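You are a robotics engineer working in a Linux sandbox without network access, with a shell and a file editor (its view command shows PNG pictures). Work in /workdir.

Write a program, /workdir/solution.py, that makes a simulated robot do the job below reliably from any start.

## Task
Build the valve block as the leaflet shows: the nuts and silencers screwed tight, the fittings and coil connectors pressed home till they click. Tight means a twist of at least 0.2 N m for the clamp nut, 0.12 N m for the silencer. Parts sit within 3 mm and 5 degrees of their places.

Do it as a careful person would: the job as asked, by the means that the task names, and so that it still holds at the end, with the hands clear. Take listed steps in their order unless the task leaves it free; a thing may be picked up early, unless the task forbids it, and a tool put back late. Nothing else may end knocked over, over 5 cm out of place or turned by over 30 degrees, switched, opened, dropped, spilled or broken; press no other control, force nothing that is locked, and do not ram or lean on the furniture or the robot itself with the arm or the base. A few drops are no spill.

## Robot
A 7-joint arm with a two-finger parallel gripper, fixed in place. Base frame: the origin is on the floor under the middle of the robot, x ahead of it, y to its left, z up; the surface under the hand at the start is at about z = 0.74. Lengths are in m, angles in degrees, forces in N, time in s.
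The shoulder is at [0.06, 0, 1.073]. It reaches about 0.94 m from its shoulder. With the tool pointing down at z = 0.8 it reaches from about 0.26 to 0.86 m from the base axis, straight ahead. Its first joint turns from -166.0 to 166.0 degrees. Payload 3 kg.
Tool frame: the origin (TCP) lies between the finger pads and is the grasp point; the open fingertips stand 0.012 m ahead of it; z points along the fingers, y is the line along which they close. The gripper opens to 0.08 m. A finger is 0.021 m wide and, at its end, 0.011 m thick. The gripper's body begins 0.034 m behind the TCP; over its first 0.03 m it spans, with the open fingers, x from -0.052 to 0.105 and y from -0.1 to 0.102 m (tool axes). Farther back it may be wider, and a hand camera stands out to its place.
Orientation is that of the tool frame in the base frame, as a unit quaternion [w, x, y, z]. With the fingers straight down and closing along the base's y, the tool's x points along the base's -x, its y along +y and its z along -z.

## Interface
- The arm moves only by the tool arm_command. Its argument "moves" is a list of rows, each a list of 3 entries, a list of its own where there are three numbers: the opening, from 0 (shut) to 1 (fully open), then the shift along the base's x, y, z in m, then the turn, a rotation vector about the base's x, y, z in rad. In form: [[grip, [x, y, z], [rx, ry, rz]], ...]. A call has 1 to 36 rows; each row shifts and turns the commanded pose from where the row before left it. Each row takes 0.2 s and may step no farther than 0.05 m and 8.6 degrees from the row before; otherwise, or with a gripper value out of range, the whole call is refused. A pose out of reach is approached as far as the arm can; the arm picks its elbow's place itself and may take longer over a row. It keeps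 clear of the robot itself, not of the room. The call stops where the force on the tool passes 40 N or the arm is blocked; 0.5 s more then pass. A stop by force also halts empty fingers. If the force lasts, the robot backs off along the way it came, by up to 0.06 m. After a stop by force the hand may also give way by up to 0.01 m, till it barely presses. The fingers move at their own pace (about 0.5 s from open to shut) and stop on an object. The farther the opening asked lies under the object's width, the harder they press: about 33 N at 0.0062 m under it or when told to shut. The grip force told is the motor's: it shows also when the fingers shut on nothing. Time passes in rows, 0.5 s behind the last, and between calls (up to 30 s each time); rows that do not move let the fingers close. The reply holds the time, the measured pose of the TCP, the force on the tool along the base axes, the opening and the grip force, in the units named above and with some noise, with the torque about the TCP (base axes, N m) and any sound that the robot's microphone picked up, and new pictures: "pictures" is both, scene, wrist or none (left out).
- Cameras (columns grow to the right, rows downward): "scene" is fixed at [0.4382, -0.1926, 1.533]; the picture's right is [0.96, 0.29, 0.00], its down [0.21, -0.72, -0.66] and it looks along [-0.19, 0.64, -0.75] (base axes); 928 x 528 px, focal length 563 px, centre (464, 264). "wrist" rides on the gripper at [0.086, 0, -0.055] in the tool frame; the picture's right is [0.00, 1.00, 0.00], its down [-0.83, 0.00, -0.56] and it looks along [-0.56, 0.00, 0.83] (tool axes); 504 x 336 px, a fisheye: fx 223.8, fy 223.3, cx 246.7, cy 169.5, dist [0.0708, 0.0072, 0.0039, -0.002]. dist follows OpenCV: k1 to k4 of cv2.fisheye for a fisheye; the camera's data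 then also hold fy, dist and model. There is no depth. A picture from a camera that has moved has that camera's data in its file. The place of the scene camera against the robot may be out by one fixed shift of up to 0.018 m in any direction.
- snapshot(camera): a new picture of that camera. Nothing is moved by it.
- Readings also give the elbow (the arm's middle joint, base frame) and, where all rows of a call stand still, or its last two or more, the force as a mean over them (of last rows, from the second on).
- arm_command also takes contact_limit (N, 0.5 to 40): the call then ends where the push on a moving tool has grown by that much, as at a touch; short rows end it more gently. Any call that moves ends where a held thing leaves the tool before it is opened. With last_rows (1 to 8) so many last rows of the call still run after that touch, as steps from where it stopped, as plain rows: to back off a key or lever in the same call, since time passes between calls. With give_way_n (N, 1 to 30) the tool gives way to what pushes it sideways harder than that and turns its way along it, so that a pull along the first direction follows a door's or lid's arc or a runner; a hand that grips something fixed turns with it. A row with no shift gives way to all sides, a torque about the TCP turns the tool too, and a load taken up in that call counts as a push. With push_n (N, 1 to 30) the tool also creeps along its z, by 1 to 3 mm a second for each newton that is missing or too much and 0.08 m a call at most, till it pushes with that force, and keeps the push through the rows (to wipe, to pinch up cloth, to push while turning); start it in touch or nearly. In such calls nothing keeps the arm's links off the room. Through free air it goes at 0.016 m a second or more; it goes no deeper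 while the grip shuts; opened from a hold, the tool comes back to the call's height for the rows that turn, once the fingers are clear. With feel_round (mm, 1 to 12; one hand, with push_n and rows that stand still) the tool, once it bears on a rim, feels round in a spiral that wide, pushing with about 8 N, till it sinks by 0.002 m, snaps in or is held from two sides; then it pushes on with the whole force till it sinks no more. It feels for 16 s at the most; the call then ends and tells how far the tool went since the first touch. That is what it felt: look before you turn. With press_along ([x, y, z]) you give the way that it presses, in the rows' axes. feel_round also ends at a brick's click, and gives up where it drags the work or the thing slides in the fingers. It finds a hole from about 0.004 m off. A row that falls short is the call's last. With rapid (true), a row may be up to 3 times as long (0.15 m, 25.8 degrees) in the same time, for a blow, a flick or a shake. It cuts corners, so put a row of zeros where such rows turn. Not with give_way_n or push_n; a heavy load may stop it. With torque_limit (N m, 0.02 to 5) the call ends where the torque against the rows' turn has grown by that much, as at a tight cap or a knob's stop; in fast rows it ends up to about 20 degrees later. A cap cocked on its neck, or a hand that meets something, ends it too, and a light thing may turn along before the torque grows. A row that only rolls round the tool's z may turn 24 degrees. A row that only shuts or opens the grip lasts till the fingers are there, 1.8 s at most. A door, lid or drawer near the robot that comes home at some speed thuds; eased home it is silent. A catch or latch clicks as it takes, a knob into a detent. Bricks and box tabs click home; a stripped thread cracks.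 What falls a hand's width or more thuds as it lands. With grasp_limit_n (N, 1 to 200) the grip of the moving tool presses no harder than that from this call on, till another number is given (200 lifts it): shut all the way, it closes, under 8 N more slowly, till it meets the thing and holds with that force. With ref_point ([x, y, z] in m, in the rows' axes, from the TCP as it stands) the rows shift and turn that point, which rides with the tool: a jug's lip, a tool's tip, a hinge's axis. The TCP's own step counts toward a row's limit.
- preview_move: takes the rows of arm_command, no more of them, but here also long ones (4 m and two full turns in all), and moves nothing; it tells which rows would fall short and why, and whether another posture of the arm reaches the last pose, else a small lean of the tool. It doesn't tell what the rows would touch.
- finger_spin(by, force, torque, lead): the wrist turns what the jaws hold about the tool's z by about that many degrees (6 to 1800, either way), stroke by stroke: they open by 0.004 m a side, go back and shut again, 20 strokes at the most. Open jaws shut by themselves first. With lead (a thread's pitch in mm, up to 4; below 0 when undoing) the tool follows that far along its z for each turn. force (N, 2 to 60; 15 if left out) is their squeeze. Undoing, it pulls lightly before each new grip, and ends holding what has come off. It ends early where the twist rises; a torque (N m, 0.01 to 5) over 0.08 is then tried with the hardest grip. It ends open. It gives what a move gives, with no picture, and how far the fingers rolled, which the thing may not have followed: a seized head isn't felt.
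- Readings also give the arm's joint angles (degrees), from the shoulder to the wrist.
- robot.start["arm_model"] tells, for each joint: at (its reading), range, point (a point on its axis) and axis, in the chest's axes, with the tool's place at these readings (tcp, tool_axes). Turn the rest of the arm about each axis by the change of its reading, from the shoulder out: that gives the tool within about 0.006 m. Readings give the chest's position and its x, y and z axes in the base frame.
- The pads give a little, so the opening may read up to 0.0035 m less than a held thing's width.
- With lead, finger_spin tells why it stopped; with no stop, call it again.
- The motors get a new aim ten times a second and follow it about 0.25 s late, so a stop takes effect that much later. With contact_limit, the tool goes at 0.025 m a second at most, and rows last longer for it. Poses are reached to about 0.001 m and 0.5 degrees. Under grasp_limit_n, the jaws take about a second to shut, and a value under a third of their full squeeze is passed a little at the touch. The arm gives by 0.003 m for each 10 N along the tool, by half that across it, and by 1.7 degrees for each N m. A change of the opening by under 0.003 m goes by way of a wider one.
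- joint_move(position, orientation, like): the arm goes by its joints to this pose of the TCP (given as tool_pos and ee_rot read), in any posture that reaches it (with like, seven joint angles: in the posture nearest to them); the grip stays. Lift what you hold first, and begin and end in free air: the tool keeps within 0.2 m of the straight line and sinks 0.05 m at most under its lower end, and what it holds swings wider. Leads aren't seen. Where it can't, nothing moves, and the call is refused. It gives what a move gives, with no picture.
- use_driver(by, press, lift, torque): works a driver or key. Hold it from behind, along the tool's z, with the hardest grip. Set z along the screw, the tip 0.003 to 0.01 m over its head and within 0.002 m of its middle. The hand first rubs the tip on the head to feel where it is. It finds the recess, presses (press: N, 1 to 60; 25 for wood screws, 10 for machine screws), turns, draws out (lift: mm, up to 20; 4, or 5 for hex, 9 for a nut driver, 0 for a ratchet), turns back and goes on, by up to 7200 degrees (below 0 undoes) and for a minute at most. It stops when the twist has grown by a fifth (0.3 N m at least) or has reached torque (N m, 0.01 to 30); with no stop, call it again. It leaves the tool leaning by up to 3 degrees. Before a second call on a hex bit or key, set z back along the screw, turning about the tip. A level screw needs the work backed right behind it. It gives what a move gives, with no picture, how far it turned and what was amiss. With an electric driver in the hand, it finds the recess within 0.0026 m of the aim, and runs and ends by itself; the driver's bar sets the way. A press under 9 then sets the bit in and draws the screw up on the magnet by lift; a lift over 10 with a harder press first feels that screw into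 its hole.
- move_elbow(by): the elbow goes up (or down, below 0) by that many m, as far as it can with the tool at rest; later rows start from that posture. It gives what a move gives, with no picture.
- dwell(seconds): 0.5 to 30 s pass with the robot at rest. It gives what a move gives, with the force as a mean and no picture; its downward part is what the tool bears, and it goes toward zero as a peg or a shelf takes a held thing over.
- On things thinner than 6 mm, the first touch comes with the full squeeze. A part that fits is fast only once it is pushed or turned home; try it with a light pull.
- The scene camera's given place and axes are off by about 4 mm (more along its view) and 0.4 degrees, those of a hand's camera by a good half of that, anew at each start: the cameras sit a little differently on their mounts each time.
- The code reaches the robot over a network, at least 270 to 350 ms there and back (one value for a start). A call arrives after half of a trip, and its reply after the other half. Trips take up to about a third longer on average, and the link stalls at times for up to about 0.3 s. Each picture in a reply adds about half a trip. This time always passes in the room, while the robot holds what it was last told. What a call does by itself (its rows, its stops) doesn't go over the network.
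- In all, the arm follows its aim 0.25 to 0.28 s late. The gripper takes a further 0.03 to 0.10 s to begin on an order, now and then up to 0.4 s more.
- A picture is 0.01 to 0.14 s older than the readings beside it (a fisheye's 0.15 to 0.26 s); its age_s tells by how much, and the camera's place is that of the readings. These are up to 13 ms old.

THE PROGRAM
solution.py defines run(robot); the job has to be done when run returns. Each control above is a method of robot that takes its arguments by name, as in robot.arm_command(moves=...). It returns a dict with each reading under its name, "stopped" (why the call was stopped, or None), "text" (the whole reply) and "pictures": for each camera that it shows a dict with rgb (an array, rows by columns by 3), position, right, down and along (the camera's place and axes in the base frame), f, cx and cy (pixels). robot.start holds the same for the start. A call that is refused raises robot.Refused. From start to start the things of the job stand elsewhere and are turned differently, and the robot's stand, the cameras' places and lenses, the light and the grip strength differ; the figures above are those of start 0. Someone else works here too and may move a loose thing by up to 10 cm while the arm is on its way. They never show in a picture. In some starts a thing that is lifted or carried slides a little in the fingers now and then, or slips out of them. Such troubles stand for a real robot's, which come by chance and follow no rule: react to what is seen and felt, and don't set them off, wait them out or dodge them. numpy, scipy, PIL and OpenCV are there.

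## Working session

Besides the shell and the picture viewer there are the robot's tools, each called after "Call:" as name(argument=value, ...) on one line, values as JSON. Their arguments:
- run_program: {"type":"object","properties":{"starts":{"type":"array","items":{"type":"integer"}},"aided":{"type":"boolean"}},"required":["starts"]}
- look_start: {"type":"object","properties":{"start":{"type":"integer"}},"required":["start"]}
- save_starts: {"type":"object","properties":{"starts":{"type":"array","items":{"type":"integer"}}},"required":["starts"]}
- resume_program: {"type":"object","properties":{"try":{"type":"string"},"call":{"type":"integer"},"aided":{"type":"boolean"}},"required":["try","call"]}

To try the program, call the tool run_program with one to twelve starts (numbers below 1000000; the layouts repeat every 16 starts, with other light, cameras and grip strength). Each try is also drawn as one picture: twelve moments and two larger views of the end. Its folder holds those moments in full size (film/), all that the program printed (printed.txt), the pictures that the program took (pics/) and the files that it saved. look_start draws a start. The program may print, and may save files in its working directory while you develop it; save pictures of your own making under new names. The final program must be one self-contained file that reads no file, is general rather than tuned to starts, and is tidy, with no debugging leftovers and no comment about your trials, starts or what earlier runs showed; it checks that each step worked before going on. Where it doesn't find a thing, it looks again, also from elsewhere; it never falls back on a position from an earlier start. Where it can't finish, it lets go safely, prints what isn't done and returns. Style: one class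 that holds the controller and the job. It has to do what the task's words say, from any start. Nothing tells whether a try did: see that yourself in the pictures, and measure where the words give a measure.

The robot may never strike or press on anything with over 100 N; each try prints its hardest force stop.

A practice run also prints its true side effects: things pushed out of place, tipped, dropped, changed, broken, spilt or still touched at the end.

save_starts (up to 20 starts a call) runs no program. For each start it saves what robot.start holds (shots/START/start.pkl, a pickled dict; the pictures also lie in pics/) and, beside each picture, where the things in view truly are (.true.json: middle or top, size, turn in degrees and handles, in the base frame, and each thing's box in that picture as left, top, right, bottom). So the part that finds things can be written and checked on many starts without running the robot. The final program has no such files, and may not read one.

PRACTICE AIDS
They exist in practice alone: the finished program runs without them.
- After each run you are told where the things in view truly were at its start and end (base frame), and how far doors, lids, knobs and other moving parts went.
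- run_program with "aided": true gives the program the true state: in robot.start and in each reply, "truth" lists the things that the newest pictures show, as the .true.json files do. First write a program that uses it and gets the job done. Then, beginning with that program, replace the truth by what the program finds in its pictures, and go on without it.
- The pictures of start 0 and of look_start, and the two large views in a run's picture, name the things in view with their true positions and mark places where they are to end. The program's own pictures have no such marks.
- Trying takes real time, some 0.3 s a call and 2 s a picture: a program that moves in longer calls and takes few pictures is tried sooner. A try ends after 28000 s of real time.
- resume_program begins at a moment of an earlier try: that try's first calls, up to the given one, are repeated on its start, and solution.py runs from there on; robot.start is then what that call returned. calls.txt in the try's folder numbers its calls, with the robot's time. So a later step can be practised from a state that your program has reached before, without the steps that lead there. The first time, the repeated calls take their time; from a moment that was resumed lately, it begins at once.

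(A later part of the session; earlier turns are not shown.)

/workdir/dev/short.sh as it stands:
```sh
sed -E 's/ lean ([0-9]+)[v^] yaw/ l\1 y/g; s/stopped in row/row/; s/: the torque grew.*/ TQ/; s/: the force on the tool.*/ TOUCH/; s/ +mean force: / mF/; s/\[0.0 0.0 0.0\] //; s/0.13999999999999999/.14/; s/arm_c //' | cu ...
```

Call:
run_program(starts=[160,161,164,165,170,172,173,174])

```text
start 160: the program ran to its end; ended at 645 s after 224 calls; force stops 0; side effects: none; picture: runs/020_start160/film.png
truly, at the start (base frame, m): solenoid valve middle [0.059, 0.563, 0.763], turned -137.0 degrees; solenoid valve middle [0.289, 0.651, 0.763], turned -25.0 degrees; blanking block middle [0.134, 0.532, 0.753], turned 48.0 degrees; solenoid valve middle [0.296, 0.755, 0.763], turned 102.0 degrees; clamp bar middle [0.375, 0.438, 0.757], turned -45.0 degrees; clamp nut middle [0.355, 0.595, 0.748], turned -14.0 degrees; clamp nut middle [0.551, 0.291, 0.748], turned 16.0 degrees; silencer middle [0.341, 0.41, 0.763], turned 138.0 degrees; silencer middle [0.396, 0.112, 0.763], turned -16.0 degrees; push-in fitting middle [0.37, 0.375, 0.756], turned 2.0 degrees; push-in fitting middle [0.45, 0.483, 0.756], turned 162.0 degrees; push-in fitting middle [0.652, 0.311, 0.756], turned -89.0 degrees; coil connector middle [0.168, 0.602, 0.753], turned 86.0 degrees; coil connector middle [0.403, 0.525, 0.753], turned 136.0 degrees; coil connector middle [0.095, 0.642, 0.753], turned -123.0 degrees; valve manifold middle [0.265, 0.357, 0.78], turned -45.0 degrees
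truly, at the end (base frame, m): solenoid valve middle [0.059, 0.563, 0.763], turned -137.0 degrees; solenoid valve middle [0.289, 0.651, 0.763], turned -25.0 degrees; blanking block middle [0.134, 0.532, 0.753], turned 48.0 degrees; solenoid valve middle [0.296, 0.755, 0.763], turned 102.0 degrees; clamp bar middle [0.375, 0.438, 0.757], turned -45.0 degrees; clamp nut middle [0.355, 0.595, 0.748], turned -14.0 degrees; clamp nut middle [0.551, 0.291, 0.748], turned 16.0 degrees; silencer middle [0.159, 0.423, 0.787], turned -170.0 degrees; silencer middle [0.432, 0.102, 0.752], turned -176.0 degrees; push-in fitting middle [0.37, 0.375, 0.756], turned 2.0 degrees; push-in fitting middle [0.45, 0.483, 0.756], turned 162.0 degrees; push-in fitting middle [0.652, 0.311, 0.756], turned -89.0 degrees; coil connector middle [0.168, 0.602, 0.753], turned 86.0 degrees; coil connector middle [0.403, 0.525, 0.753], turned 136.0 degrees; coil connector middle [0.095, 0.642, 0.753], turned -123.0 degrees; parts holder middle [0.456, 0.202, 0.748], turned -45.0 degrees
the silencer is not where it was; looking again
no way to take hold of the silencer; looking again
no way to take hold of the silencer; looking again
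no way to take hold of the silencer; looking again
no way to take hold of the silencer; looking again
no way to take hold of the silencer; looking again
no way to take hold of the silencer; looking again
no way to take hold of the silencer; looking again
no way to take hold of the silencer; looking again
no way to take hold of the silencer; looking again
no way to take hold of the silencer; looking again
Giving up: no way to take hold of the silencer
Not done: silencer, fitting, fitting, fitting, blue valve, green valve, blanking block, red valve, clamp bar, nut, nut, connector, connector, connector
twists [0.21] real 883
t 645 calls 224 cpu 297

start 161: the program ran to its end; ended at 1181 s after 622 calls; force stops 0; side effects: none; picture: runs/020_start161/film.png
truly, at the start (base frame, m): solenoid valve middle [0.342, 0.744, 0.763], turned 51.0 degrees; solenoid valve middle [0.204, 0.577, 0.763], turned -53.0 degrees; blanking block middle [0.266, 0.65, 0.753], turned -74.0 degrees; solenoid valve middle [0.151, 0.484, 0.763], turned 119.0 degrees; clamp bar middle [0.447, 0.395, 0.754], turned 148.0 degrees; clamp nut middle [0.583, 0.307, 0.748], turned -152.0 degrees; clamp nut middle [0.321, 0.228, 0.748], turned 152.0 degrees; silencer middle [0.589, 0.135, 0.752], turned 41.0 degrees; silencer middle [0.619, 0.257, 0.763], turned 42.0 degrees; push-in fitting middle [0.468, 0.088, 0.756], turned 62.0 degrees; push-in fitting middle [0.356, 0.521, 0.756], turned -77.0 degrees; push-in fitting middle [0.566, 0.358, 0.756], turned -168.0 degrees; coil connector middle [0.078, 0.535, 0.753], turned 62.0 degrees; coil connector middle [0.141, 0.594, 0.753], turned 49.0 degrees; coil connector middle [0.369, 0.59, 0.753], turned -51.0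 degrees; valve manifold middle [0.336, 0.357, 0.78], turned -45.0 degrees
truly, at the end (base frame, m): solenoid valve middle [0.31, 0.407, 0.794], turned -45.0 degrees; solenoid valve middle [0.335, 0.381, 0.794], turned -45.0 degrees; blanking block middle [0.36, 0.356, 0.784], turned -45.0 degrees; solenoid valve middle [0.386, 0.33, 0.794], turned -46.0 degrees; clamp bar middle [0.344, 0.364, 0.802], turned -45.0 degrees; clamp nut middle [0.276, 0.432, 0.815], turned -154.0 degrees; clamp nut middle [0.411, 0.296, 0.815], turned 150.0 degrees; silencer middle [0.23, 0.423, 0.787], turned 66.0 degrees; silencer middle [0.401, 0.25, 0.787], turned 42.0 degrees; push-in fitting middle [0.299, 0.346, 0.777], turned 112.0 degrees; push-in fitting middle [0.274, 0.371, 0.777], turned -81.0 degrees; push-in fitting middle [0.35, 0.295, 0.777], turned -53.0 degrees; coil connector middle [0.398, 0.342, 0.825], turned 45.0 degrees; coil connector middle [0.347, 0.393, 0.825], turned 45.0 degrees; coil connector middle [0.322, 0.419, 0.825], turned -45.0 degrees; valve manifold middle [0.336, 0.357, 0.78], turned -45.0 degrees
The valve block is built.
twists [0.22, 0.26, 0.32, 0.45] real 1336
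t 1181 calls 622 cpu 156

start 164: the program ran to its end; ended at 1181 s after 617 calls; force stops 0; side effects: none; picture: runs/020_start164/film.png
truly, at the start (base frame, m): solenoid valve middle [0.357, 0.735, 0.763], turned -65.0 degrees; solenoid valve middle [0.202, 0.55, 0.763], turned 106.0 degrees; blanking block middle [0.227, 0.63, 0.753], turned 0.0 degrees; solenoid valve middle [0.311, 0.668, 0.763], turned 23.0 degrees; clamp bar middle [0.4, 0.469, 0.756], turned 123.0 degrees; clamp nut middle [0.544, 0.327, 0.748], turned -36.0 degrees; clamp nut middle [0.617, 0.329, 0.748], turned -145.0 degrees; silencer middle [0.589, 0.289, 0.763], turned 139.0 degrees; silencer middle [0.683, 0.327, 0.763], turned 68.0 degrees; push-in fitting middle [0.55, 0.447, 0.756], turned -148.0 degrees; push-in fitting middle [0.636, 0.23, 0.756], turned 157.0 degrees; push-in fitting middle [0.481, 0.334, 0.756], turned 131.0 degrees; coil connector middle [0.419, 0.552, 0.753], turned -56.0 degrees; coil connector middle [0.155, 0.479, 0.753], turned 39.0 degrees; coil connector middle [0.484, 0.514, 0.753], turned -178.0 degrees; valve manifold middle [0.336, 0.357, 0.78], turned -45.0 degrees
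truly, at the end (base frame, m): solenoid valve middle [0.31, 0.405, 0.794], turned -45.0 degrees; solenoid valve middle [0.335, 0.379, 0.794], turned -46.0 degrees; blanking block middle [0.361, 0.353, 0.784], turned -45.0 degrees; solenoid valve middle [0.385, 0.328, 0.794], turned -45.0 degrees; clamp bar middle [0.343, 0.362, 0.802], turned 135.0 degrees; clamp nut middle [0.276, 0.43, 0.815], turned -35.0 degrees; clamp nut middle [0.411, 0.294, 0.815], turned -119.0 degrees; silencer middle [0.402, 0.248, 0.787], turned 141.0 degrees; silencer middle [0.23, 0.421, 0.787], turned 142.0 degrees; push-in fitting middle [0.274, 0.369, 0.777], turned -124.0 degrees; push-in fitting middle [0.299, 0.344, 0.777], turned -148.0 degrees; push-in fitting middle [0.35, 0.293, 0.777], turned 129.0 degrees; coil connector middle [0.347, 0.391, 0.825], turned -46.0 degrees; coil connector middle [0.397, 0.34, 0.825], turned -45.0 degrees; coil connector middle [0.322, 0.417, 0.825], turned -136.0 degrees; valve manifold middle [0.336, 0.355, 0.78], turned -45.0 degrees
The valve block is built.
twists [0.25, 0.3, 0.54, 0.46] real 1266
t 1180 calls 617 cpu 149

start 165: the program ran to its end; ended at 2036 s after 686 calls; force stops 0; side effects: vb silencer on the floor; picture: runs/020_start165/film.png
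truly, at the start (base frame, m): solenoid valve middle [0.195, 0.589, 0.763], turned -37.0 degrees; solenoid valve middle [0.136, 0.654, 0.763], turned 5.0 degrees; blanking block middle [0.464, 0.581, 0.753], turned 95.0 degrees; solenoid valve middle [0.143, 0.536, 0.763], turned -101.0 degrees; clamp bar middle [0.402, 0.517, 0.757], turned -51.0 degrees; clamp nut middle [0.499, 0.513, 0.748], turned -170.0 degrees; clamp nut middle [0.656, 0.311, 0.748], turned 24.0 degrees; silencer middle [0.552, 0.184, 0.752], turned 82.0 degrees; silencer middle [0.64, 0.421, 0.763], turned 72.0 degrees; push-in fitting middle [0.582, 0.39, 0.756], turned 113.0 degrees; push-in fitting middle [0.54, 0.372, 0.756], turned -61.0 degrees; push-in fitting middle [0.337, 0.293, 0.756], turned -57.0 degrees; coil connector middle [0.384, 0.731, 0.753], turned 102.0 degrees; coil connector middle [0.365, 0.666, 0.753], turned 124.0 degrees; coil connector middle [0.283, 0.622, 0.753], turned -118.0 degrees; valve manifold middle [0.336, 0.428, 0.78], turned -45.0 degrees
truly, at the end (base frame, m): solenoid valve middle [0.195, 0.589, 0.763], turned -37.0 degrees; solenoid valve middle [0.136, 0.654, 0.763], turned 5.0 degrees; blanking block middle [0.464, 0.581, 0.753], turned 95.0 degrees; solenoid valve middle [0.159, 0.537, 0.763], turned -101.0 degrees; clamp bar middle [0.402, 0.517, 0.757], turned -51.0 degrees; clamp nut middle [0.499, 0.513, 0.748], turned -170.0 degrees; clamp nut middle [0.656, 0.311, 0.748], turned 24.0 degrees; silencer middle [0.4, 0.32, 0.787], turned 93.0 degrees; push-in fitting middle [0.582, 0.39, 0.756], turned 113.0 degrees; push-in fitting middle [0.54, 0.372, 0.756], turned -61.0 degrees; push-in fitting middle [0.337, 0.293, 0.756],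 turned -57.0 degrees; coil connector middle [0.384, 0.731, 0.753], turned 102.0 degrees; coil connector middle [0.365, 0.666, 0.753], turned 124.0 degrees; coil connector middle [0.283, 0.622, 0.753], turned -118.0 degrees; parts holder middle [0.495, 0.267, 0.748], turned -37.0 degrees; valve manifold middle [0.335, 0.427, 0.78], turned -45.0 degrees
the silencer is not in its seat; looking again
a part is missing; looking again
a part is missing; looking again
a part is missing; looking again
a part is missing; looking again
a part is missing; looking again
a part is missing; looking again
a part is missing; looking again
a part is missing; looking again
a part is missing; looking again
a part is missing; looking again
Giving up: a part is missing
Not done: silencer, fitting, fitting, fitting, blue valve, green valve, blanking block, red valve, clamp bar, nut, nut, connector, connector, connector
twists [0.31] real 2264
t 2036 calls 686 cpu 1030

start 170: the program ran to its end; ended at 2300 s after 1252 calls; force stops 0; side effects: vb swing is still touched; picture: runs/020_start170/film.png
truly, at the start (base frame, m): solenoid valve middle [0.386, 0.752, 0.763], turned 30.0 degrees; solenoid valve middle [0.31, 0.668, 0.763], turned -36.0 degrees; blanking block middle [0.461, 0.626, 0.753], turned 94.0 degrees; solenoid valve middle [0.173, 0.566, 0.763], turned 52.0 degrees; clamp bar middle [0.512, 0.479, 0.757], turned -47.0 degrees; clamp nut middle [0.391, 0.608, 0.748], turned 146.0 degrees; clamp nut middle [0.685, 0.362, 0.748], turned 0.0 degrees; silencer middle [0.606, 0.466, 0.763], turned 77.0 degrees; silencer middle [0.724, 0.4, 0.763], turned 101.0 degrees; push-in fitting middle [0.687, 0.453, 0.756], turned 160.0 degrees;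 push-in fitting middle [0.53, 0.202, 0.756], turned 77.0 degrees; push-in fitting middle [0.558, 0.175, 0.756], turned -8.0 degrees; coil connector middle [0.523, 0.597, 0.753], turned -45.0 degrees; coil connector middle [0.402, 0.673, 0.753], turned 166.0 degrees; coil connector middle [0.281, 0.585, 0.753], turned 147.0 degrees
truly, at the end (base frame, m): solenoid valve middle [0.192, 0.606, 0.763], turned -41.0 degrees; solenoid valve middle [0.406, 0.451, 0.794], turned -45.0 degrees; blanking block middle [0.432, 0.426, 0.784], turned 135.0 degrees; solenoid valve middle [0.457, 0.4, 0.794], turned -45.0 degrees; clamp bar middle [0.611, 0.472, 0.745], turned -75.0 degrees; clamp nut middle [0.391, 0.608, 0.748], turned 146.0 degrees; clamp nut middle [0.685, 0.362, 0.748], turned 0.0 degrees; silencer middle [0.473, 0.32, 0.787], turned 78.0 degrees; silencer middle [0.301, 0.493, 0.787], turned -177.0 degrees; push-in fitting middle [0.345, 0.441, 0.777], turned 178.0 degrees; push-in fitting middle [0.421, 0.365, 0.777], turned 152.0 degrees; push-in fitting middle [0.371, 0.416, 0.777], turned 33.0 degrees; coil connector middle [0.523, 0.597, 0.753], turned -45.0 degrees; coil connector middle [0.402, 0.673, 0.753], turned 166.0 degrees; coil connector middle [0.281, 0.585, 0.753], turned 147.0 degrees; valve manifold middle [0.407, 0.427, 0.78], turned -45.0 degrees
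the blue valve slipped out of the fingers; looking again
attr(_Job, name)(s, *a, **k); return r
  File "solution.py", line 1353, in park
    self.go(place @ self.grasp, 20)
    ~~~~~~~^^^^^^^^^^^^^^^^^^^^^^^^
  File "solution.py", line 1018, in go
    self.glide(tools[0])
    ~~~~~~~~~~^^^^^^^^^^
  File "solution.py", line 971, in glide
    stopped = self.call('arm_command', moves=[row] * min(36, rows - first), **limits)
  File "solution.py", line 1595, in call
    if s.now['t'] > 2300 or _time.time() - _T0 > 75 * 60: raise KeyError('watchdog')
                                                          ^^^^^^^^^^^^^^^^^^^^^^^^^^
KeyError: 'watchdog'

twists [0.24, 0.24] real 1925
t 2300 calls 1252 cpu 329

start 172: the program ran to its end; ended at 903 s after 353 calls; force stops 0; side effects: none; picture: runs/020_start172/film.png
truly, at the start (base frame, m): solenoid valve middle [0.139, 0.591, 0.763], turned 68.0 degrees; solenoid valve middle [0.232, 0.604, 0.763], turned 138.0 degrees; blanking block middle [0.107, 0.684, 0.753], turned -50.0 degrees; solenoid valve middle [0.165, 0.736, 0.763], turned 111.0 degrees; clamp bar middle [0.351, 0.507, 0.752], turned 149.0 degrees; clamp nut middle [0.468, 0.423, 0.748], turned -148.0 degrees; clamp nut middle [0.406, 0.165, 0.748], turned -30.0 degrees; silencer middle [0.519, 0.365, 0.763], turned -3.0 degrees; push-in fitting middle [0.608, 0.411, 0.756], turned -77.0 degrees; push-in fitting middle [0.488, 0.49, 0.756], turned -146.0 degrees; push-in fitting middle [0.332, 0.658, 0.756], turned 127.0 degrees; coil connector middle [0.241, 0.732, 0.753], turned -70.0 degrees; coil connector middle [0.281, 0.706, 0.753], turned -160.0 degrees; coil connector middle [0.211, 0.684, 0.753], turned -179.0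 degrees; parts holder middle [0.456, 0.272, 0.748], turned -45.0 degrees; valve manifold middle [0.265, 0.428, 0.78], turned -45.0 degrees
truly, at the end (base frame, m): solenoid valve middle [0.139, 0.591, 0.763], turned 68.0 degrees; solenoid valve middle [0.232, 0.604, 0.763], turned 138.0 degrees; blanking block middle [0.107, 0.684, 0.753], turned -50.0 degrees; solenoid valve middle [0.165, 0.736, 0.763], turned 111.0 degrees; clamp bar middle [0.351, 0.507, 0.752], turned 149.0 degrees; clamp nut middle [0.468, 0.423, 0.748], turned -148.0 degrees; clamp nut middle [0.406, 0.165, 0.748], turned -30.0 degrees; silencer middle [0.33, 0.32, 0.787], turned -36.0 degrees; silencer middle [0.549, 0.358, 0.752], turned 60.0 degrees; push-in fitting middle [0.608, 0.411, 0.756], turned -77.0 degrees; push-in fitting middle [0.488, 0.49, 0.756], turned -146.0 degrees; push-in fitting middle [0.332, 0.658, 0.756], turned 127.0 degrees; coil connector middle [0.241, 0.732, 0.753], turned -70.0 degrees; coil connector middle [0.281, 0.706, 0.753], turned -160.0 degrees; coil connector middle [0.211, 0.684, 0.753], turned -179.0 degrees; parts holder middle [0.456, 0.272, 0.748], turned -45.0 degrees
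the silencer is not where it was; looking again
stopped in row 7: the arm was blocked; the commanded pose is now the measured one; looking again
stopped in row 2: the arm was blocked; the commanded pose is now the measured one; looking again
the arm was blocked (hand on something outside); the commanded pose is now the measured one; looking again
the arm was blocked (hand on something outside); the commanded pose is now the measured one; looking again
stopped in row 2: the arm was blocked; the commanded pose is now the measured one; looking again
stopped in row 2: the arm was blocked; the commanded pose is now the measured one; looking again
the arm was blocked (hand on something outside); the commanded pose is now the measured one; looking again
the arm was blocked (hand on something outside); the commanded pose is now the measured one; looking again
the arm was blocked (hand on something outside); the commanded pose is now the measured one; looking again
stopped in row 2: the arm was blocked; the commanded pose is now the measured one; looking again
Giving up: stopped in row 2: the arm was blocked; the commanded pose is now the measured one
Not done: silencer, fitting, fitting, fitting, blue valve, green valve, blanking block, red valve, clamp bar, nut, nut, connector, connector, connector
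twists [0.21] real 1136
t 903 calls 353 cpu 343

start 173: the program ran to its end; ended at 1204 s after 620 calls; force stops 0; side effects: none; picture: runs/020_start173/film.png
truly, at the start (base frame, m): solenoid valve middle [0.282, 0.838, 0.763], turned 39.0 degrees; solenoid valve middle [0.033, 0.685, 0.763], turned -178.0 degrees; blanking block middle [0.131, 0.724, 0.753], turned 9.0 degrees; solenoid valve middle [0.296, 0.714, 0.763], turned -72.0 degrees; clamp bar middle [0.399, 0.595, 0.757], turned -50.0 degrees; clamp nut middle [0.267, 0.642, 0.748], turned -41.0 degrees; clamp nut middle [0.54, 0.511, 0.748], turned -142.0 degrees; silencer middle [0.605, 0.456, 0.763], turned 40.0 degrees; silencer middle [0.43, 0.47, 0.763], turned -15.0 degrees; push-in fitting middle [0.324, 0.573, 0.756], turned -26.0 degrees; push-in fitting middle [0.309, 0.335, 0.756], turned -13.0 degrees; push-in fitting middle [0.428, 0.241, 0.756], turned -59.0 degrees; coil connector middle [0.18, 0.809, 0.753], turned 104.0 degrees; coil connector middle [0.152, 0.651, 0.753], turned -30.0 degrees; coil connector middle [0.267, 0.761, 0.753], turned 70.0 degrees; parts holder middle [0.456, 0.343, 0.748], turned -45.0 degrees
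truly, at the end (base frame, m): solenoid valve middle [0.24, 0.547, 0.794], turned -45.0 degrees; solenoid valve middle [0.265, 0.521, 0.794], turned -46.0 degrees; blanking block middle [0.291, 0.496, 0.784], turned -45.0 degrees; solenoid valve middle [0.316, 0.47, 0.794], turned -45.0 degrees; clamp bar middle [0.274, 0.504, 0.802], turned -45.0 degrees; clamp nut middle [0.341, 0.436, 0.815], turned 172.0 degrees; clamp nut middle [0.206, 0.573, 0.815], turned -136.0 degrees; silencer middle [0.332, 0.39, 0.787], turned 57.0 degrees; silencer middle [0.16, 0.564, 0.787], turned 52.0 degrees; push-in fitting middle [0.23, 0.486, 0.777], turned 47.0 degrees; push-in fitting middle [0.28, 0.435, 0.777], turned -96.0 degrees; push-in fitting middle [0.204, 0.512, 0.777], turned -15.0 degrees; coil connector middle [0.278, 0.533, 0.825], turned 135.0 degrees; coil connector middle [0.328, 0.482, 0.825], turned 46.0 degrees; coil connector middle [0.252, 0.559, 0.825], turned 45.0 degrees; valve manifold middle [0.266, 0.497, 0.78], turned -45.0 degrees
joint_move was refused: it found no way there; nothing moved; looking again
the hand met something; looking again
The valve block is built.
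twists [0.31, 0.28, 0.47, 0.32] real 1314
t 1204 calls 620 cpu 168

start 174: the program ran to its end; ended at 1189 s after 576 calls; force stops 0; side effects: vb bar is still touched; picture: runs/020_start174/film.png
truly, at the start (base frame, m): solenoid valve middle [0.219, 0.611, 0.763], turned -66.0 degrees; solenoid valve middle [0.179, 0.496, 0.763], turned -123.0 degrees; blanking block middle [0.333, 0.579, 0.753], turned 126.0 degrees; solenoid valve middle [0.449, 0.635, 0.763], turned -85.0 degrees; clamp bar middle [0.483, 0.437, 0.757], turned -39.0 degrees; clamp nut middle [0.487, 0.523, 0.748], turned -143.0 degrees; clamp nut middle [0.67, 0.302, 0.748], turned -103.0 degrees; silencer middle [0.53, 0.307, 0.763], turned -45.0 degrees; silencer middle [0.608, 0.338, 0.763], turned 167.0 degrees; push-in fitting middle [0.596, 0.444, 0.756], turned -25.0 degrees; push-in fitting middle [0.675, 0.432, 0.756], turned -125.0 degrees; push-in fitting middle [0.403, 0.241, 0.756], turned 175.0 degrees; coil connector middle [0.384, 0.671, 0.753], turned 166.0 degrees; coil connector middle [0.56, 0.534, 0.753], turned 166.0 degrees; coil connector middle [0.236, 0.696, 0.753], turned -106.0 degrees; parts holder middle [0.562, 0.237, 0.748], turned -45.0 degrees
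truly, at the end (base frame, m): solenoid valve middle [0.343, 0.441, 0.794], turned -45.0 degrees; solenoid valve middle [0.369, 0.416, 0.794], turned -45.0 degrees; blanking block middle [0.394, 0.39, 0.784], turned 135.0 degrees; solenoid valve middle [0.419, 0.365, 0.794], turned -45.0 degrees; clamp bar middle [0.51, 0.247, 0.919], turned 69.0 degrees; clamp nut middle [0.487, 0.523, 0.748], turned -143.0 degrees; clamp nut middle [0.67, 0.302, 0.748], turned -103.0 degrees; silencer middle [0.263, 0.458, 0.787], turned -37.0 degrees; silencer middle [0.436, 0.285, 0.787], turned 158.0 degrees; push-in fitting middle [0.308, 0.406, 0.777], turned -6.0 degrees; push-in fitting middle [0.333, 0.381, 0.777], turned -107.0 degrees; push-in fitting middle [0.384, 0.33, 0.777], turned -131.0 degrees; coil connector middle [0.384, 0.671, 0.753], turned 166.0 degrees; coil connector middle [0.56, 0.534, 0.753], turned 166.0 degrees; coil connector middle [0.236, 0.696, 0.753], turned -106.0 degrees; parts holder middle [0.562, 0.237, 0.748], turned -45.0 degrees
the hand met something; looking again
no place to set the clamp bar down; looking again
no place to set the clamp bar down; looking again
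no place to set the clamp bar down; looking again
no place to set the clamp bar down; looking again
no clear way for the hand; looking again
no place to set the clamp bar down; looking again
no place to set the clamp bar down; looking again
no place to set the clamp bar down; looking again
no place to set the clamp bar down; looking again
no place to set the clamp bar down; looking again
Giving up: no place to set the clamp bar down
While drawing back: no place to set the clamp bar down
Not done: clamp bar, nut, nut, connector, connector, connector
twists [0.21, 0.23] real 1363
t 1188 calls 576 cpu 354
```

```bash
cd /workdir/runs/020_start160; grep -n -v '^ *#' log.txt | sh ../../dev/short.sh 150 | sed -n '1,110p'
```

```text
2:>get_bearings
14:   identify q0.67 seen1.20 [497.9 544.6 1.2] l0 y -43.9
15:   identify q0.79 seen3.48 [265.7 359.1 0.0] l0 y -44.9
29: >refit leaflet [32.0 296.8 1.2] l0 y 1.0  
30:    settle q0.65 seen1.39 moved [-0.3 -5.6 0.0] [-0.0 0.0 -0.1]
31: <refit True leaflet [35.7 292.6 1.2] l0 y 0.9 cpu 0.3
32: >survey 
33:  >refit manifold l0 y 0.0 
34:     settle q0.82 seen3.51 moved [0.0 -0.1 -0.0] [0.0 -0.0 0.0]
35:  <refit True manifold [-0.0 0.0 0.0] l0 y 0.0 cpu 1.0
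36:    identify q0.84 seen2.83 [244.8 24.9 0.0] l0 y -0.1
37:    identify q0.76 seen3.26 [20.0 135.3 11.2] l0 y -180.0
38:    identify q0.45 seen2.06 [20.0 131.3 -0.0] l0 y -0.1
39:    identify q0.59 seen1.52 [-259.8 302.7 0.1] l0 y -213.5
40:    identify q0.63 seen1.93 [-191.1 224.6 0.1] l0 y 19.8
41:    identify q0.66 seen2.09 [-291.6 -0.5 0.1] l0 y -92.0
42:    identify q0.61 seen2.95 [-104.3 231.2 0.1] l0 y -65.8
43:    identify q0.63 seen2.53 [248.8 154.7 0.1] l0 y 10.5
44:    identify q0.67 seen3.03 [16.0 91.0 -0.0] l0 y 18.2
45:    identify q0.67 seen1.26 [266.2 -80.9 0.0] l0 y -226.6
46:    identify q0.52 seen2.20 [-241.9 103.8 0.1] l0 y 41.5
47:    identify q0.53 seen2.05 [-321.9 80.8 0.1] l0 y 12.0
48:    identify q0.51 seen2.14 [-21.7 215.7 0.1] l0 y 2.6
49:    identify q0.53 seen3.75 [61.0 87.2 -0.0] l0 y -8.3
50:    identify q0.46 seen2.64 [41.3 219.3 -0.0] l0 y -141.3
51:    identify q0.37 seen1.99 [306.7 240.9 -0.0] l0 y -27.8
52:    identify q0.11 seen1.62 [-312.9 -94.0 7.0] l90 y -150.0
53:    identify q0.37 seen1.99 [306.7 241.0 -0.0] l0 y -24.3
54:    identify q0.52 seen2.20 [-216.5 30.9 0.1] l0 y -266.5
55:     leaflet [35.8 292.6 1.2] l0 y 0.9 [565 608 874]
56:     manifold [-0.0 0.0 0.0] l0 y 0.0 [266 357 780]
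57:     holder [244.8 24.9 0.0] l0 y -0.1 [456 202 748]
58:     clamp bar [20.0 135.3 11.2] l0 y -180.0 [375 439 756]
59:     rest [20.0 131.3 -0.0] l0 y -0.1 [372 436 746]
60:     red valve [-259.8 302.7 0.1] l0 y -213.5 [295 755 763]
61:     green valve [-191.1 224.6 0.1] l0 y 19.8 [289 651 763]
62:     blue valve [-291.6 -0.5 0.1] l0 y -92.0 [59 563 763]
63:     nut [-104.3 231.2 0.1] l0 y -65.8 [355 595 748]
64:     nut [248.8 154.7 0.1] l0 y 10.5 [551 291 748]
65:     silencer [16.0 91.0 -0.0] l0 y 18.2 [341 410 763]
66:     silencer [266.2 -80.9 0.0] l0 y -226.6 [397 112 763]
67:     connector [-241.9 103.8 0.1] l0 y 41.5 [168 602 753]
68:     connector [-321.9 80.8 0.1] l0 y 12.0 [95 642 753]
69:     connector [-21.7 215.7 0.1] l0 y 2.6 [403 525 753]
70:     fitting [61.0 87.2 -0.0] l0 y -8.3 [370 376 756]
71:     fitting [41.3 219.3 -0.0] l0 y -141.3 [450 483 756]
72:     fitting [306.7 240.9 -0.0] l0 y -27.8 [653 311 756]
73:     blanking block [-216.5 30.9 0.1] l0 y -266.5 [134 532 753]
74: <survey   cpu 18.5
75:<get_bearings  cpu 27.5
76:>choose
77: >plan silencer [16.0 91.0 -0.0] l0 y 18.2
78: <plan plan silencer cost 2.2 seats True w24/40 at [16.0 91.0 26.0] l0 y -236.8 cpu 0.8
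79: >plan silencer [266.2 -80.9 0.0] l0 y -226.6
80: <plan plan silencer cost 1.5 seats True w24/40 at [266.2 -80.9 26.0] l0 y -256.6 cpu 1.1
81:<choose plan silencer cost 1.5 seats True w24/40 at [266.2 -80.9 26.0] l0 y -256.6 cpu 1.8
82:>move plan silencer cost 1.5 seats True w24/40 at [266.2 -80.9 26.0] l0 y -256.6
83: >inspect silencer [266.2 -80.9 0.0] l0 y -226.6  40.400
87:    identify q-0.17 seen1.11 [281.9 -40.3 12.2] l90 y -100.2
93:    identify q0.36 seen3.53 [319.0 -50.5 15.6] l82 y -148.8
94:  MISHAP the silencer is not where it was
95: <inspect  silencer [266.2 -80.9 0.0] l0 y -226.6 cpu 2.9
96:<move  plan silencer cost 1.5 seats True w24/40 at [266.2 -80.9 26.0] l0 y -256.6 cpu 2.9
109:>survey 
110: >refit manifold [-0.0 0.0 0.0] l0 y 0.0 
111:    settle q0.81 seen3.53 moved [-0.0 0.1 0.0] [0.0 -0.0 0.0]
112: <refit True manifold [-0.0 0.0 0.0] l0 y 0.0 cpu 0.7
113:   identify q0.82 seen3.05 [244.7 24.7 0.0] l0 y -180.1
114:   identify q0.79 seen3.32 [20.2 135.4 11.2] l0 y 0.1
115:   identify q0.45 seen2.08 [20.0 131.3 -0.0] l0 y 0.0
116:   identify q0.61 seen1.19 [-259.7 302.6 0.1] l0 y -214.8
117:   identify q0.62 seen1.98 [-190.9 224.2 0.1] l0 y 20.0
118:   identify q0.65 seen1.93 [-291.4 -0.5 0.1] l0 y -92.2
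119:   identify q0.60 seen2.90 [-104.3 231.3 0.1] l0 y 75.3
120:   identify q0.62 seen2.64 [248.7 154.5 0.1] l0 y 57.1
121:   identify q0.69 seen3.09 [15.9 91.0 -0.0] l0 y -174.2
122:   settle q-0.30 seen1.89 moved [1.3 0.5 2.8] [0.0 -0.0 -1.9]
123:   settle q-0.26 seen2.06 moved [0.0 -0.7 0.2] [-0.0 0.0 0.1]
124:   identify q0.60 seen2.02 [318.9 -52.4 12.2] l90 y -153.5
125:   settle q-0.31 seen1.88 moved [-0.2 0.1 1.9] [0.0 -0.0 -0.1]
126:   settle q-0.25 seen2.06 moved [-0.7 -1.0 -0.4] [-0.0 -0.0 0.5]
127:   identify q0.50 seen2.76 [-21.6 215.7 0.1] l0 y 0.9
128:   identify q0.53 seen2.20 [-241.9 103.8 0.1] l0 y 41.8
129:   identify q0.53 seen2.20 [-241.8 103.8 0.1] l0 y 41.8
130:   identify q0.51 seen1.72 [-321.5 80.8 0.1] l0 y -259.1
131:   identify q0.45 seen3.80 [61.2 87.2 -0.0] l0 y -120.0
132:   identify q0.47 seen3.15 [41.3 219.3 -0.0] l0 y -173.5
133:   identify q0.36 seen1.70 [307.1 241.3 -0.0] l0 y -37.7
134:   identify q0.15 seen0.96 [-324.2 -84.6 7.0] l90 y -90.7
135:   identify q0.20 seen0.90 [-319.8 -83.9 7.0] l90 y -84.9
136:   identify q0.55 seen2.04 [-216.2 31.0 0.1] l0 y -267.0
137:    leaflet [36.0 292.5 1.2] l0 y 0.9 [565 608 874]
138:    manifold [-0.0 0.0 0.0] l0 y 0.0 [265 357 780]
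139:    holder [244.7 24.7 0.0] l0 y -180.1 [456 202 749]
140:    clamp bar [20.2 135.4 11.2] l0 y 0.1 [375 439 756]
141:    rest [20.0 131.3 -0.0] l0 y 0.0 [372 436 746]
142:    red valve [-259.7 302.6 0.1] l0 y -214.8 [295 755 763]
143:    green valve [-190.9 224.2 0.1] l0 y 20.0 [289 651 763]
144:    blue valve [-291.4 -0.5 0.1] l0 y -92.2 [59 563 763]
145:    nut [-104.3 231.3 0.1] l0 y 75.3 [355 595 748]
146:    nut [248.7 154.5 0.1] l0 y 57.1 [551 291 748]
147:    silencer [15.9 91.0 -0.0] l0 y -174.2 [341 411 763]
148:    silencer [318.9 -52.4 12.2] l90 y -153.5 [432 102 752]
149:    connector [-21.6 215.7 0.1] l0 y 0.9 [402 525 753]
150:    connector [-241.8 103.8 0.1] l0 y 41.8 [168 602 753]
151:    connector [-321.5 80.8 0.1] l0 y -259.1 [95 642 753]
152:    fitting [61.2 87.2 -0.0] l0 y -120.0 [370 376 756]
153:    fitting [41.3 219.3 -0.0] l0 y -173.5 [450 483 756]
154:    fitting [307.1 241.3 -0.0] l0 y -37.7 [653 311 756]
155:    blanking block [-216.2 31.0 0.1] l0 y -267.0 [134 532 753]
```

```bash
cd /workdir/runs/020_start160; sed -n '22,28p;82,96p' log.txt | sh ../../dev/short.sh 220; cd /workdir/dev; python3 view.py 020_start160 $(grep -a -A12 '>inspect silencer .266' ../runs/020_start160/log.txt | grep -o '#[0-9]* look' | tr -d '#a-z' | head -3) 12
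```

```text
 #20 42s joint   -> [-15.7 57.9 129.5] l25 y -254.8 F[0.3 0.9 -0.2] Tz0.00 w80.1 g0  
 #21 look
 #22 46s joint   -> [8.1 -29.1 130.3] l25 y -255.1 F[0.3 -0.7 0.1] Tz0.00 w80.1 g0  
 #23 look
 #24 50s joint   -> [-28.7 -7.9 130.1] l0 y -169.9 F[0.3 0.1 0.2] Tz0.03 w80.1 g0  
 #25 51s 1x [0.0 0.0 -10.0] r0 g80  -> [-29.5 -7.8 119.9] l0 y -170.0 F[0.0 0.0 -0.1] Tz-0.01 w80.1 g0  
 #26 look
>move plan silencer cost 1.5 seats True w24/40 at [266.2 -80.9 26.0] l0 y -256.6
 >inspect silencer [266.2 -80.9 0.0] l0 y -226.6  40.400
  #27 78s joint   -> [266.2 -80.6 120.1] l0 y -256.9 F[-0.5 0.3 0.8] Tz0.01 w80.1 g0  
  #28 80s 2x [0.0 0.0 -20.0] r0 g40  -> [266.0 -80.9 100.1] l0 y -256.5 F[-0.5 0.0 0.4] Tz-0.02 w39.9 g0  
  #29 look
    identify q-0.17 seen1.11 [281.9 -40.3 12.2] l90 y -100.2
  #30 82s 1x [0.0 0.0 23.2] r0 g40  -> [265.9 -81.0 123.7] l0 y -256.5 F[0.6 -0.4 0.2] Tz-0.01 w39.9 g0  
  #31 85s joint   -> [266.7 -80.6 123.5] l0 y 24.9 F[0.4 0.3 1.1] Tz-0.03 w39.9 g0  
  #32 look
  #33 91s joint   -> [265.9 -80.6 123.7] l0 y -174.9 F[0.7 0.2 0.5] Tz0.00 w39.9 g0  
  #34 look
    identify q0.36 seen3.53 [319.0 -50.5 15.6] l82 y -148.8
  MISHAP the silencer is not where it was
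 <inspect  silencer [266.2 -80.9 0.0] l0 y -226.6 cpu 2.9
<move  plan silencer cost 1.5 seats True w24/40 at [266.2 -80.9 26.0] l0 y -256.6 cpu 2.9
```

View /workdir/pics/s.png

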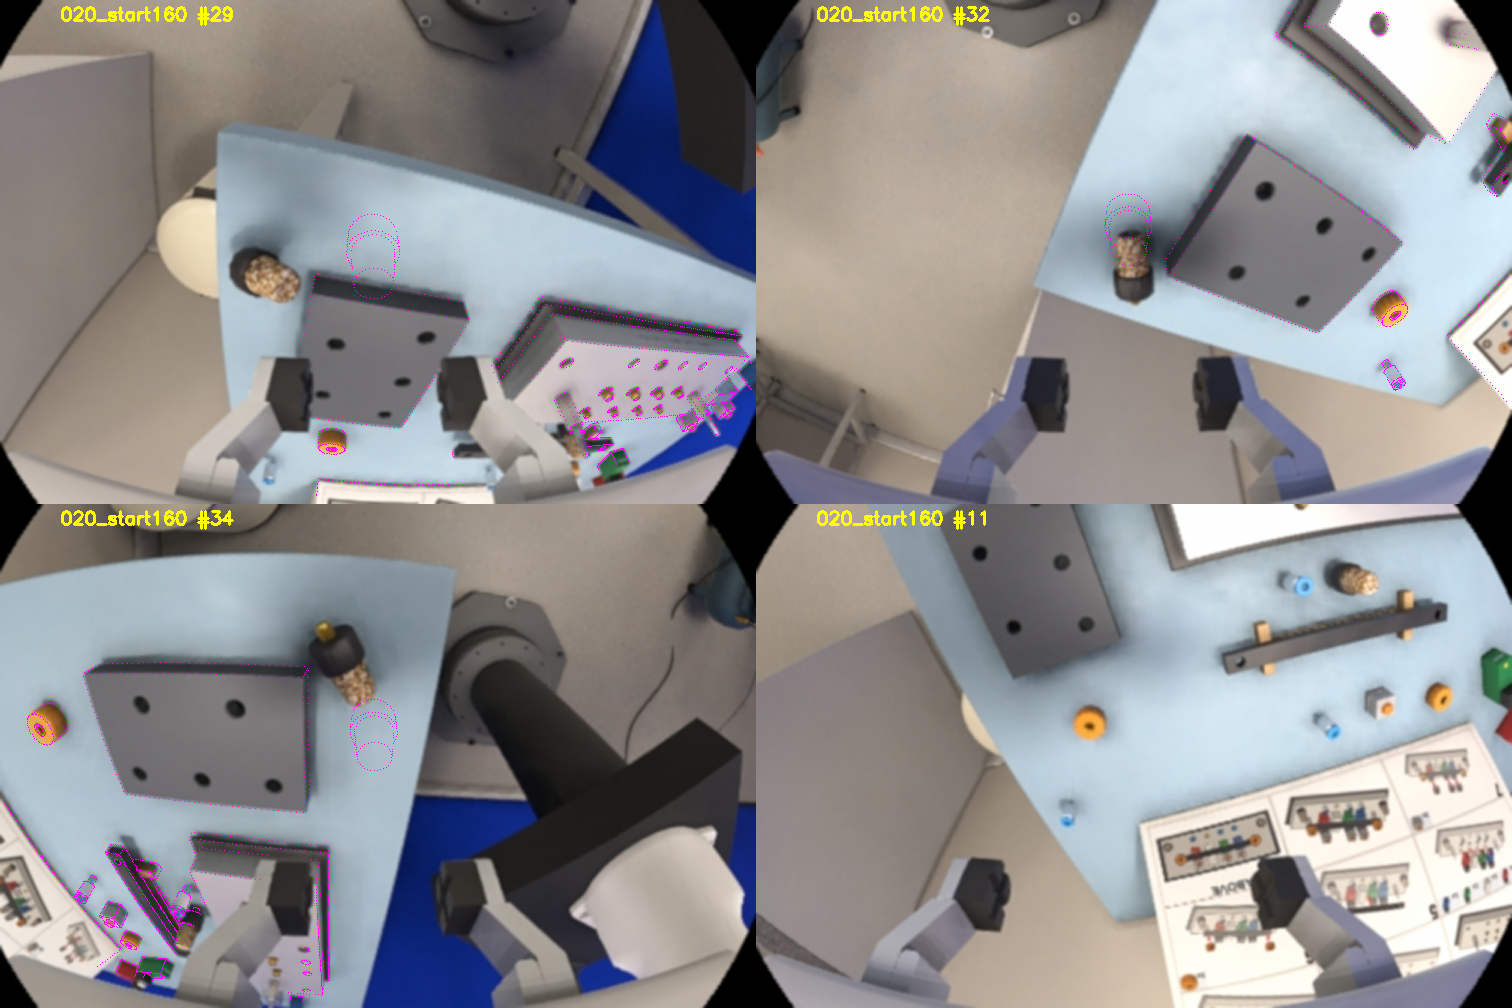

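```bash
cd /workdir/runs/020_start165; n=$(grep -n 'MISHAP' log.txt | head -1 | cut -d: -f1); grep -n '>move\|>screw' log.txt | head; sed -n "$((n-75)),$((n+2))p" log.txt | sh ../../dev/short.sh 190
```

```text
80:>move plan silencer cost 0.5 seats True w24/40 at [219.7 209.6 26.0] lean 0v yaw -244.2
128:>screw seat silencer 121
185:>move plan silencer cost 44.9 seats False w24/40 at [320.9 -18.6 19.9] lean 0v yaw -176.8
232:>move plan silencer cost 20.0 seats True w24/40 at [-250.0 118.1 17.9] lean 30v yaw -269.6
278:>move plan silencer cost 20.0 seats True w24/40 at [-250.0 118.1 17.9] lean 30v yaw -269.6
324:>move plan silencer cost 20.0 seats True w24/40 at [-250.0 118.1 17.9] lean 30v yaw -269.6
370:>move plan silencer cost 20.0 seats True w24/40 at [-250.0 118.1 17.9] lean 30v yaw -269.6
416:>move plan silencer cost 20.0 seats True w24/40 at [-250.0 118.1 17.9] lean 30v yaw -269.6
462:>move plan silencer cost 20.0 seats True w24/40 at [-250.0 118.1 17.9] lean 30v yaw -269.6
518:>screw seat silencer -121
  #231 507s 3x [0.8 0.0 -14.1] r0 g0 conta=3 -> [-249.2 129.4 24.1] l10 y -269.7 F[1.6 0.4 0.3] Tz-0.02 w23.2 g35  
  #232 510s 8x [0.0 0.0 -9.0] r0 g0 conta=2 -> [-249.4 128.8 18.6] l10 y -269.7 F[-0.3 -0.3 -0.2] Tz-0.01 w23.2 g34 STOP row 7 TOUCH
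  >let_go
   #233 511s 1x r0 g31  -> [-249.0 128.9 18.2] l10 y -269.7 F[0.1 -0.1 0.0] Tz0.04 w31.2 g0 mF[0.17, -0.05, 0.04]
   #234 513s 5x [0.0 0.0 25.0] r0 g31  -> [-249.5 129.0 43.5] l10 y -269.7 F[-0.7 1.0 -1.2] Tz-0.01 w31.2 g0  
<move  plan silencer cost 20.0 seats True w24/40 at [-250.0 118.1 17.9] l30 y -269.6 cpu 14.1
>choose
 >plan silencer [-250.2 146.2 12.2] l90 y -89.6
 <plan plan silencer cost 20.0 seats True w24/40 at [-250.0 118.1 17.9] l30 y -269.6 cpu 1.0
<choose plan silencer cost 20.0 seats True w24/40 at [-250.0 118.1 17.9] l30 y -269.6 cpu 1.0
>move plan silencer cost 20.0 seats True w24/40 at [-250.0 118.1 17.9] l30 y -269.6
 >inspect silencer [-250.2 146.2 12.2] l90 y -89.6  40.400
  #235 515s 3x [0.0 0.0 56.4] r0 g31  -> [-249.2 128.4 100.0] l10 y -269.7 F[-0.6 -0.9 -0.4] Tz0.01 w31.2 g0  
  #236 518s joint   -> [-249.8 117.6 99.5] l30 y -269.5 F[0.2 0.3 -0.8] Tz-0.01 w31.2 g0  
  #237 519s 1x r0 g40  -> [-249.8 117.9 99.6] l30 y -269.5 F[-0.4 0.6 0.6] Tz0.01 w40.2 g0 mF[-0.17, -0.28, -0.22]
  #238 look
    identify q0.69 seen1.35 [-249.6 146.7 12.2] l90 y -89.2
  #239 522s 1x [0.0 0.0 12.2] r0 g40  -> [-250.0 117.6 111.7] l30 y -269.5 F[0.1 -0.1 -1.0] Tz-0.02 w40.2 g0  
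  #240 526s joint   -> [-249.9 123.0 111.9] l0 y -194.7 F[0.1 -0.3 0.9] Tz0.00 w40.2 g0  
  #241 look
  #242 532s joint   -> [-250.3 122.9 112.2] l0 y 25.2 F[0.2 -1.4 -0.4] Tz0.01 w40.2 g0  
  #243 look
    identify q0.63 seen3.83 [-249.6 146.3 12.2] l90 y -89.6
 <inspect  silencer [-249.6 146.3 12.2] l90 y -89.6 cpu 3.5
 >plan silencer [-249.6 146.3 12.2] l90 y -89.6
 <plan plan silencer cost 20.0 seats True w24/40 at [-249.4 118.2 17.9] l30 y -269.6 cpu 1.3
 >pick plan silencer cost 20.0 seats True w24/40 at [-249.4 118.2 17.9] l30 y -269.6
  #244 537s joint   -> [-249.9 118.2 112.6] l30 y -269.4 F[-1.1 0.3 0.1] Tz-0.02 w40.2 g0  
  #245 539s 5x [0.0 0.0 -64.3] r0 g40  -> [-249.3 118.2 46.9] l30 y -269.7 F[-0.5 0.5 -0.6] Tz-0.01 w40.2 g0  
  #246 look
  >refit silencer [-249.6 146.3 12.2] l90 y -269.6 
     settle q0.66 seen1.22 moved [0.7 1.1 -0.0] [-0.0 0.0 0.5]
  <refit True silencer [-249.8 147.6 12.2] l90 y -269.2 cpu 0.1
  #247 541s 2x [0.9 0.9 -6.0] r0 g40  -> [-248.8 119.5 41.4] l30 y -269.2 F[0.3 0.1 -0.5] Tz0.00 w40.2 g0  
  #248 543s 5x [0.0 0.0 -24.0] r0 g40 conta=4.0 -> [-250.1 119.6 17.8] l30 y -269.0 F[-0.6 0.5 -0.3] Tz0.01 w40.2 g0  
  #249 544s 1x r0 g0  -> [-249.8 119.7 17.4] l30 y -269.0 F[0.4 0.4 -0.6] Tz-0.01 w23.5 g35 mF[0.09, 0.17, -0.19]
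  #250 546s 3x [0.0 0.0 12.0] r0 g0 conta=10 -> [-249.5 119.8 29.3] l30 y -269.2 F[0.3 0.6 -0.8] Tz-0.02 w23.5 g34  
   grasp [-21.6 0.0 18.5] [0.866 0.000 -0.500]
 >insert
  #251 548s 4x [0.0 0.0 93.0] r0 g0  -> [-249.0 120.0 123.1] l30 y -269.2 F[0.8 -0.5 -0.5] Tz-0.03 w23.5 g36  
  #252 552s joint   -> [-126.4 -28.2 122.5] l60 y -194.9 F[-0.1 0.5 -0.7] Tz0.03 w23.5 g35  
  #253 look
  >refit_manifold 
  >refit_held 
     settle q0.62 seen0.86 moved [-0.6 -0.4 -0.3] [0.9 -0.1 -0.1]
     settle q0.64 seen0.99 moved [-0.5 0.4 -1.2] [2.4 0.0 0.4]
    grasp [-21.8 0.7 18.6] [0.872 0.009 -0.490]
  #254 556s 7x [1.1 0.4 -49.8] r1 g0  -> [-126.7 -26.7 73.5] l60 y -194.8 F[-0.5 -0.2 -0.6] Tz0.01 w23.5 g35  
  #255 look
  >refit_manifold 
  >refit_held 
     settle q0.65 seen1.00 moved [-0.7 0.9 -0.4] [2.3 0.6 -0.3]
     settle q0.66 seen1.03 moved [-0.5 1.6 -1.2] [3.4 0.5 -0.6]
    grasp [-22.5 0.1 17.7] [0.885 0.010 -0.466]
  >press_home 
   #256 559s 4x [-0.2 -0.6 -11.0] r2 g0 conta=4 -> [-126.3 -27.2 64.1] l62 y -195.1 F[-0.4 -0.4 0.2] Tz0.03 w23.5 g35 STOP row 4 TOUCH
   #257 561s 6x r0 g0 push_=4 -> [-126.4 -27.0 63.7] l62 y -194.8 F[0.9 -0.1 3.6] Tz0.06 w23.5 g35 mF[0.13, -0.91, 3.5]
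   #258 576s 6x r0 g0 push_=4 feel_=3 -> [-129.0 -29.3 57.3] l62 y -197.7 F[-0.7 0.7 0.0] Tz-0.01 w23.5 g34 STOP row 6: it sank and bears again, or mF[-0.29, -0.33, 3.57] | the tool went sin
   #259 578s 6x r0 g0 push_=4 -> [-129.2 -28.8 56.9] l62 y -197.4 F[0.0 -0.7 3.3] Tz0.10 w23.5 g35 mF[-0.28, -1.25, 3.3]
  <press_home True cpu 0.0
  >leave_in seat silencer -121
   >let_go
    #260 579s 1x [0.0 0.0 1.0] r0 g0  -> [-129.2 -28.8 56.9] l61 y -197.5 F[0.1 -0.8 0.6] Tz0.03 w23.5 g35  
    #261 580s 1x r0 g31  -> [-128.5 -29.4 57.2] l62 y -197.5 F[-0.5 -0.5 0.2] Tz0.02 w31.5 g0 mF[-0.01, 0.04, 1.01]
    #262 582s 5x [0.0 0.0 25.0] r0 g31  -> [-128.8 -29.5 81.8] l62 y -197.5 F[0.1 -0.6 -0.5] Tz-0.02 w31.5 g0  heard: thud
<move  plan silencer cost 20.0 seats True w24/40 at [-251.2 117.5 17.9] l30 y -269.3 cpu 7.6
>screw seat silencer -121
 #263 584s 3x [0.0 0.0 68.1] r0 g31  -> [-129.3 -29.2 150.3] l62 y -197.4 F[0.4 -0.5 0.1] Tz-0.05 w31.5 g0  
 #264 589s joint   -> [-121.0 -29.2 150.1] l0 y -62.6 F[0.6 0.2 -1.2] Tz0.02 w31.5 g0  
 #265 591s 5x [0.0 0.0 -67.0] r0 g36  -> [-121.0 -29.4 83.3] l0 y -62.6 F[-0.9 -0.4 0.2] Tz-0.02 w36.1 g0  
 #266 look
 >refit_manifold 
 >check_seated  
    settle q-0.33 seen1.40 moved [0.0 1.0 -0.1] [-0.0 -0.0 -0.1]
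  >vacate seat silencer -121
  MISHAP the silencer is not in its seat
#267 594s 4x [0.0 0.0 20.0] r0 g36  -> [-120.7 -29.7 103.6] l0 y -62.7 F[0.8 0.9 -0.1] Tz0.03 w36.1 g0  
#268 596s 5x [0.0 0.0 112.0] r0 g36  -> [-120.6 -30.3 214.8] l0 y -62.7 F[-0.1 -0.8 -0.6] Tz-0.01 w36.1 g0  
```

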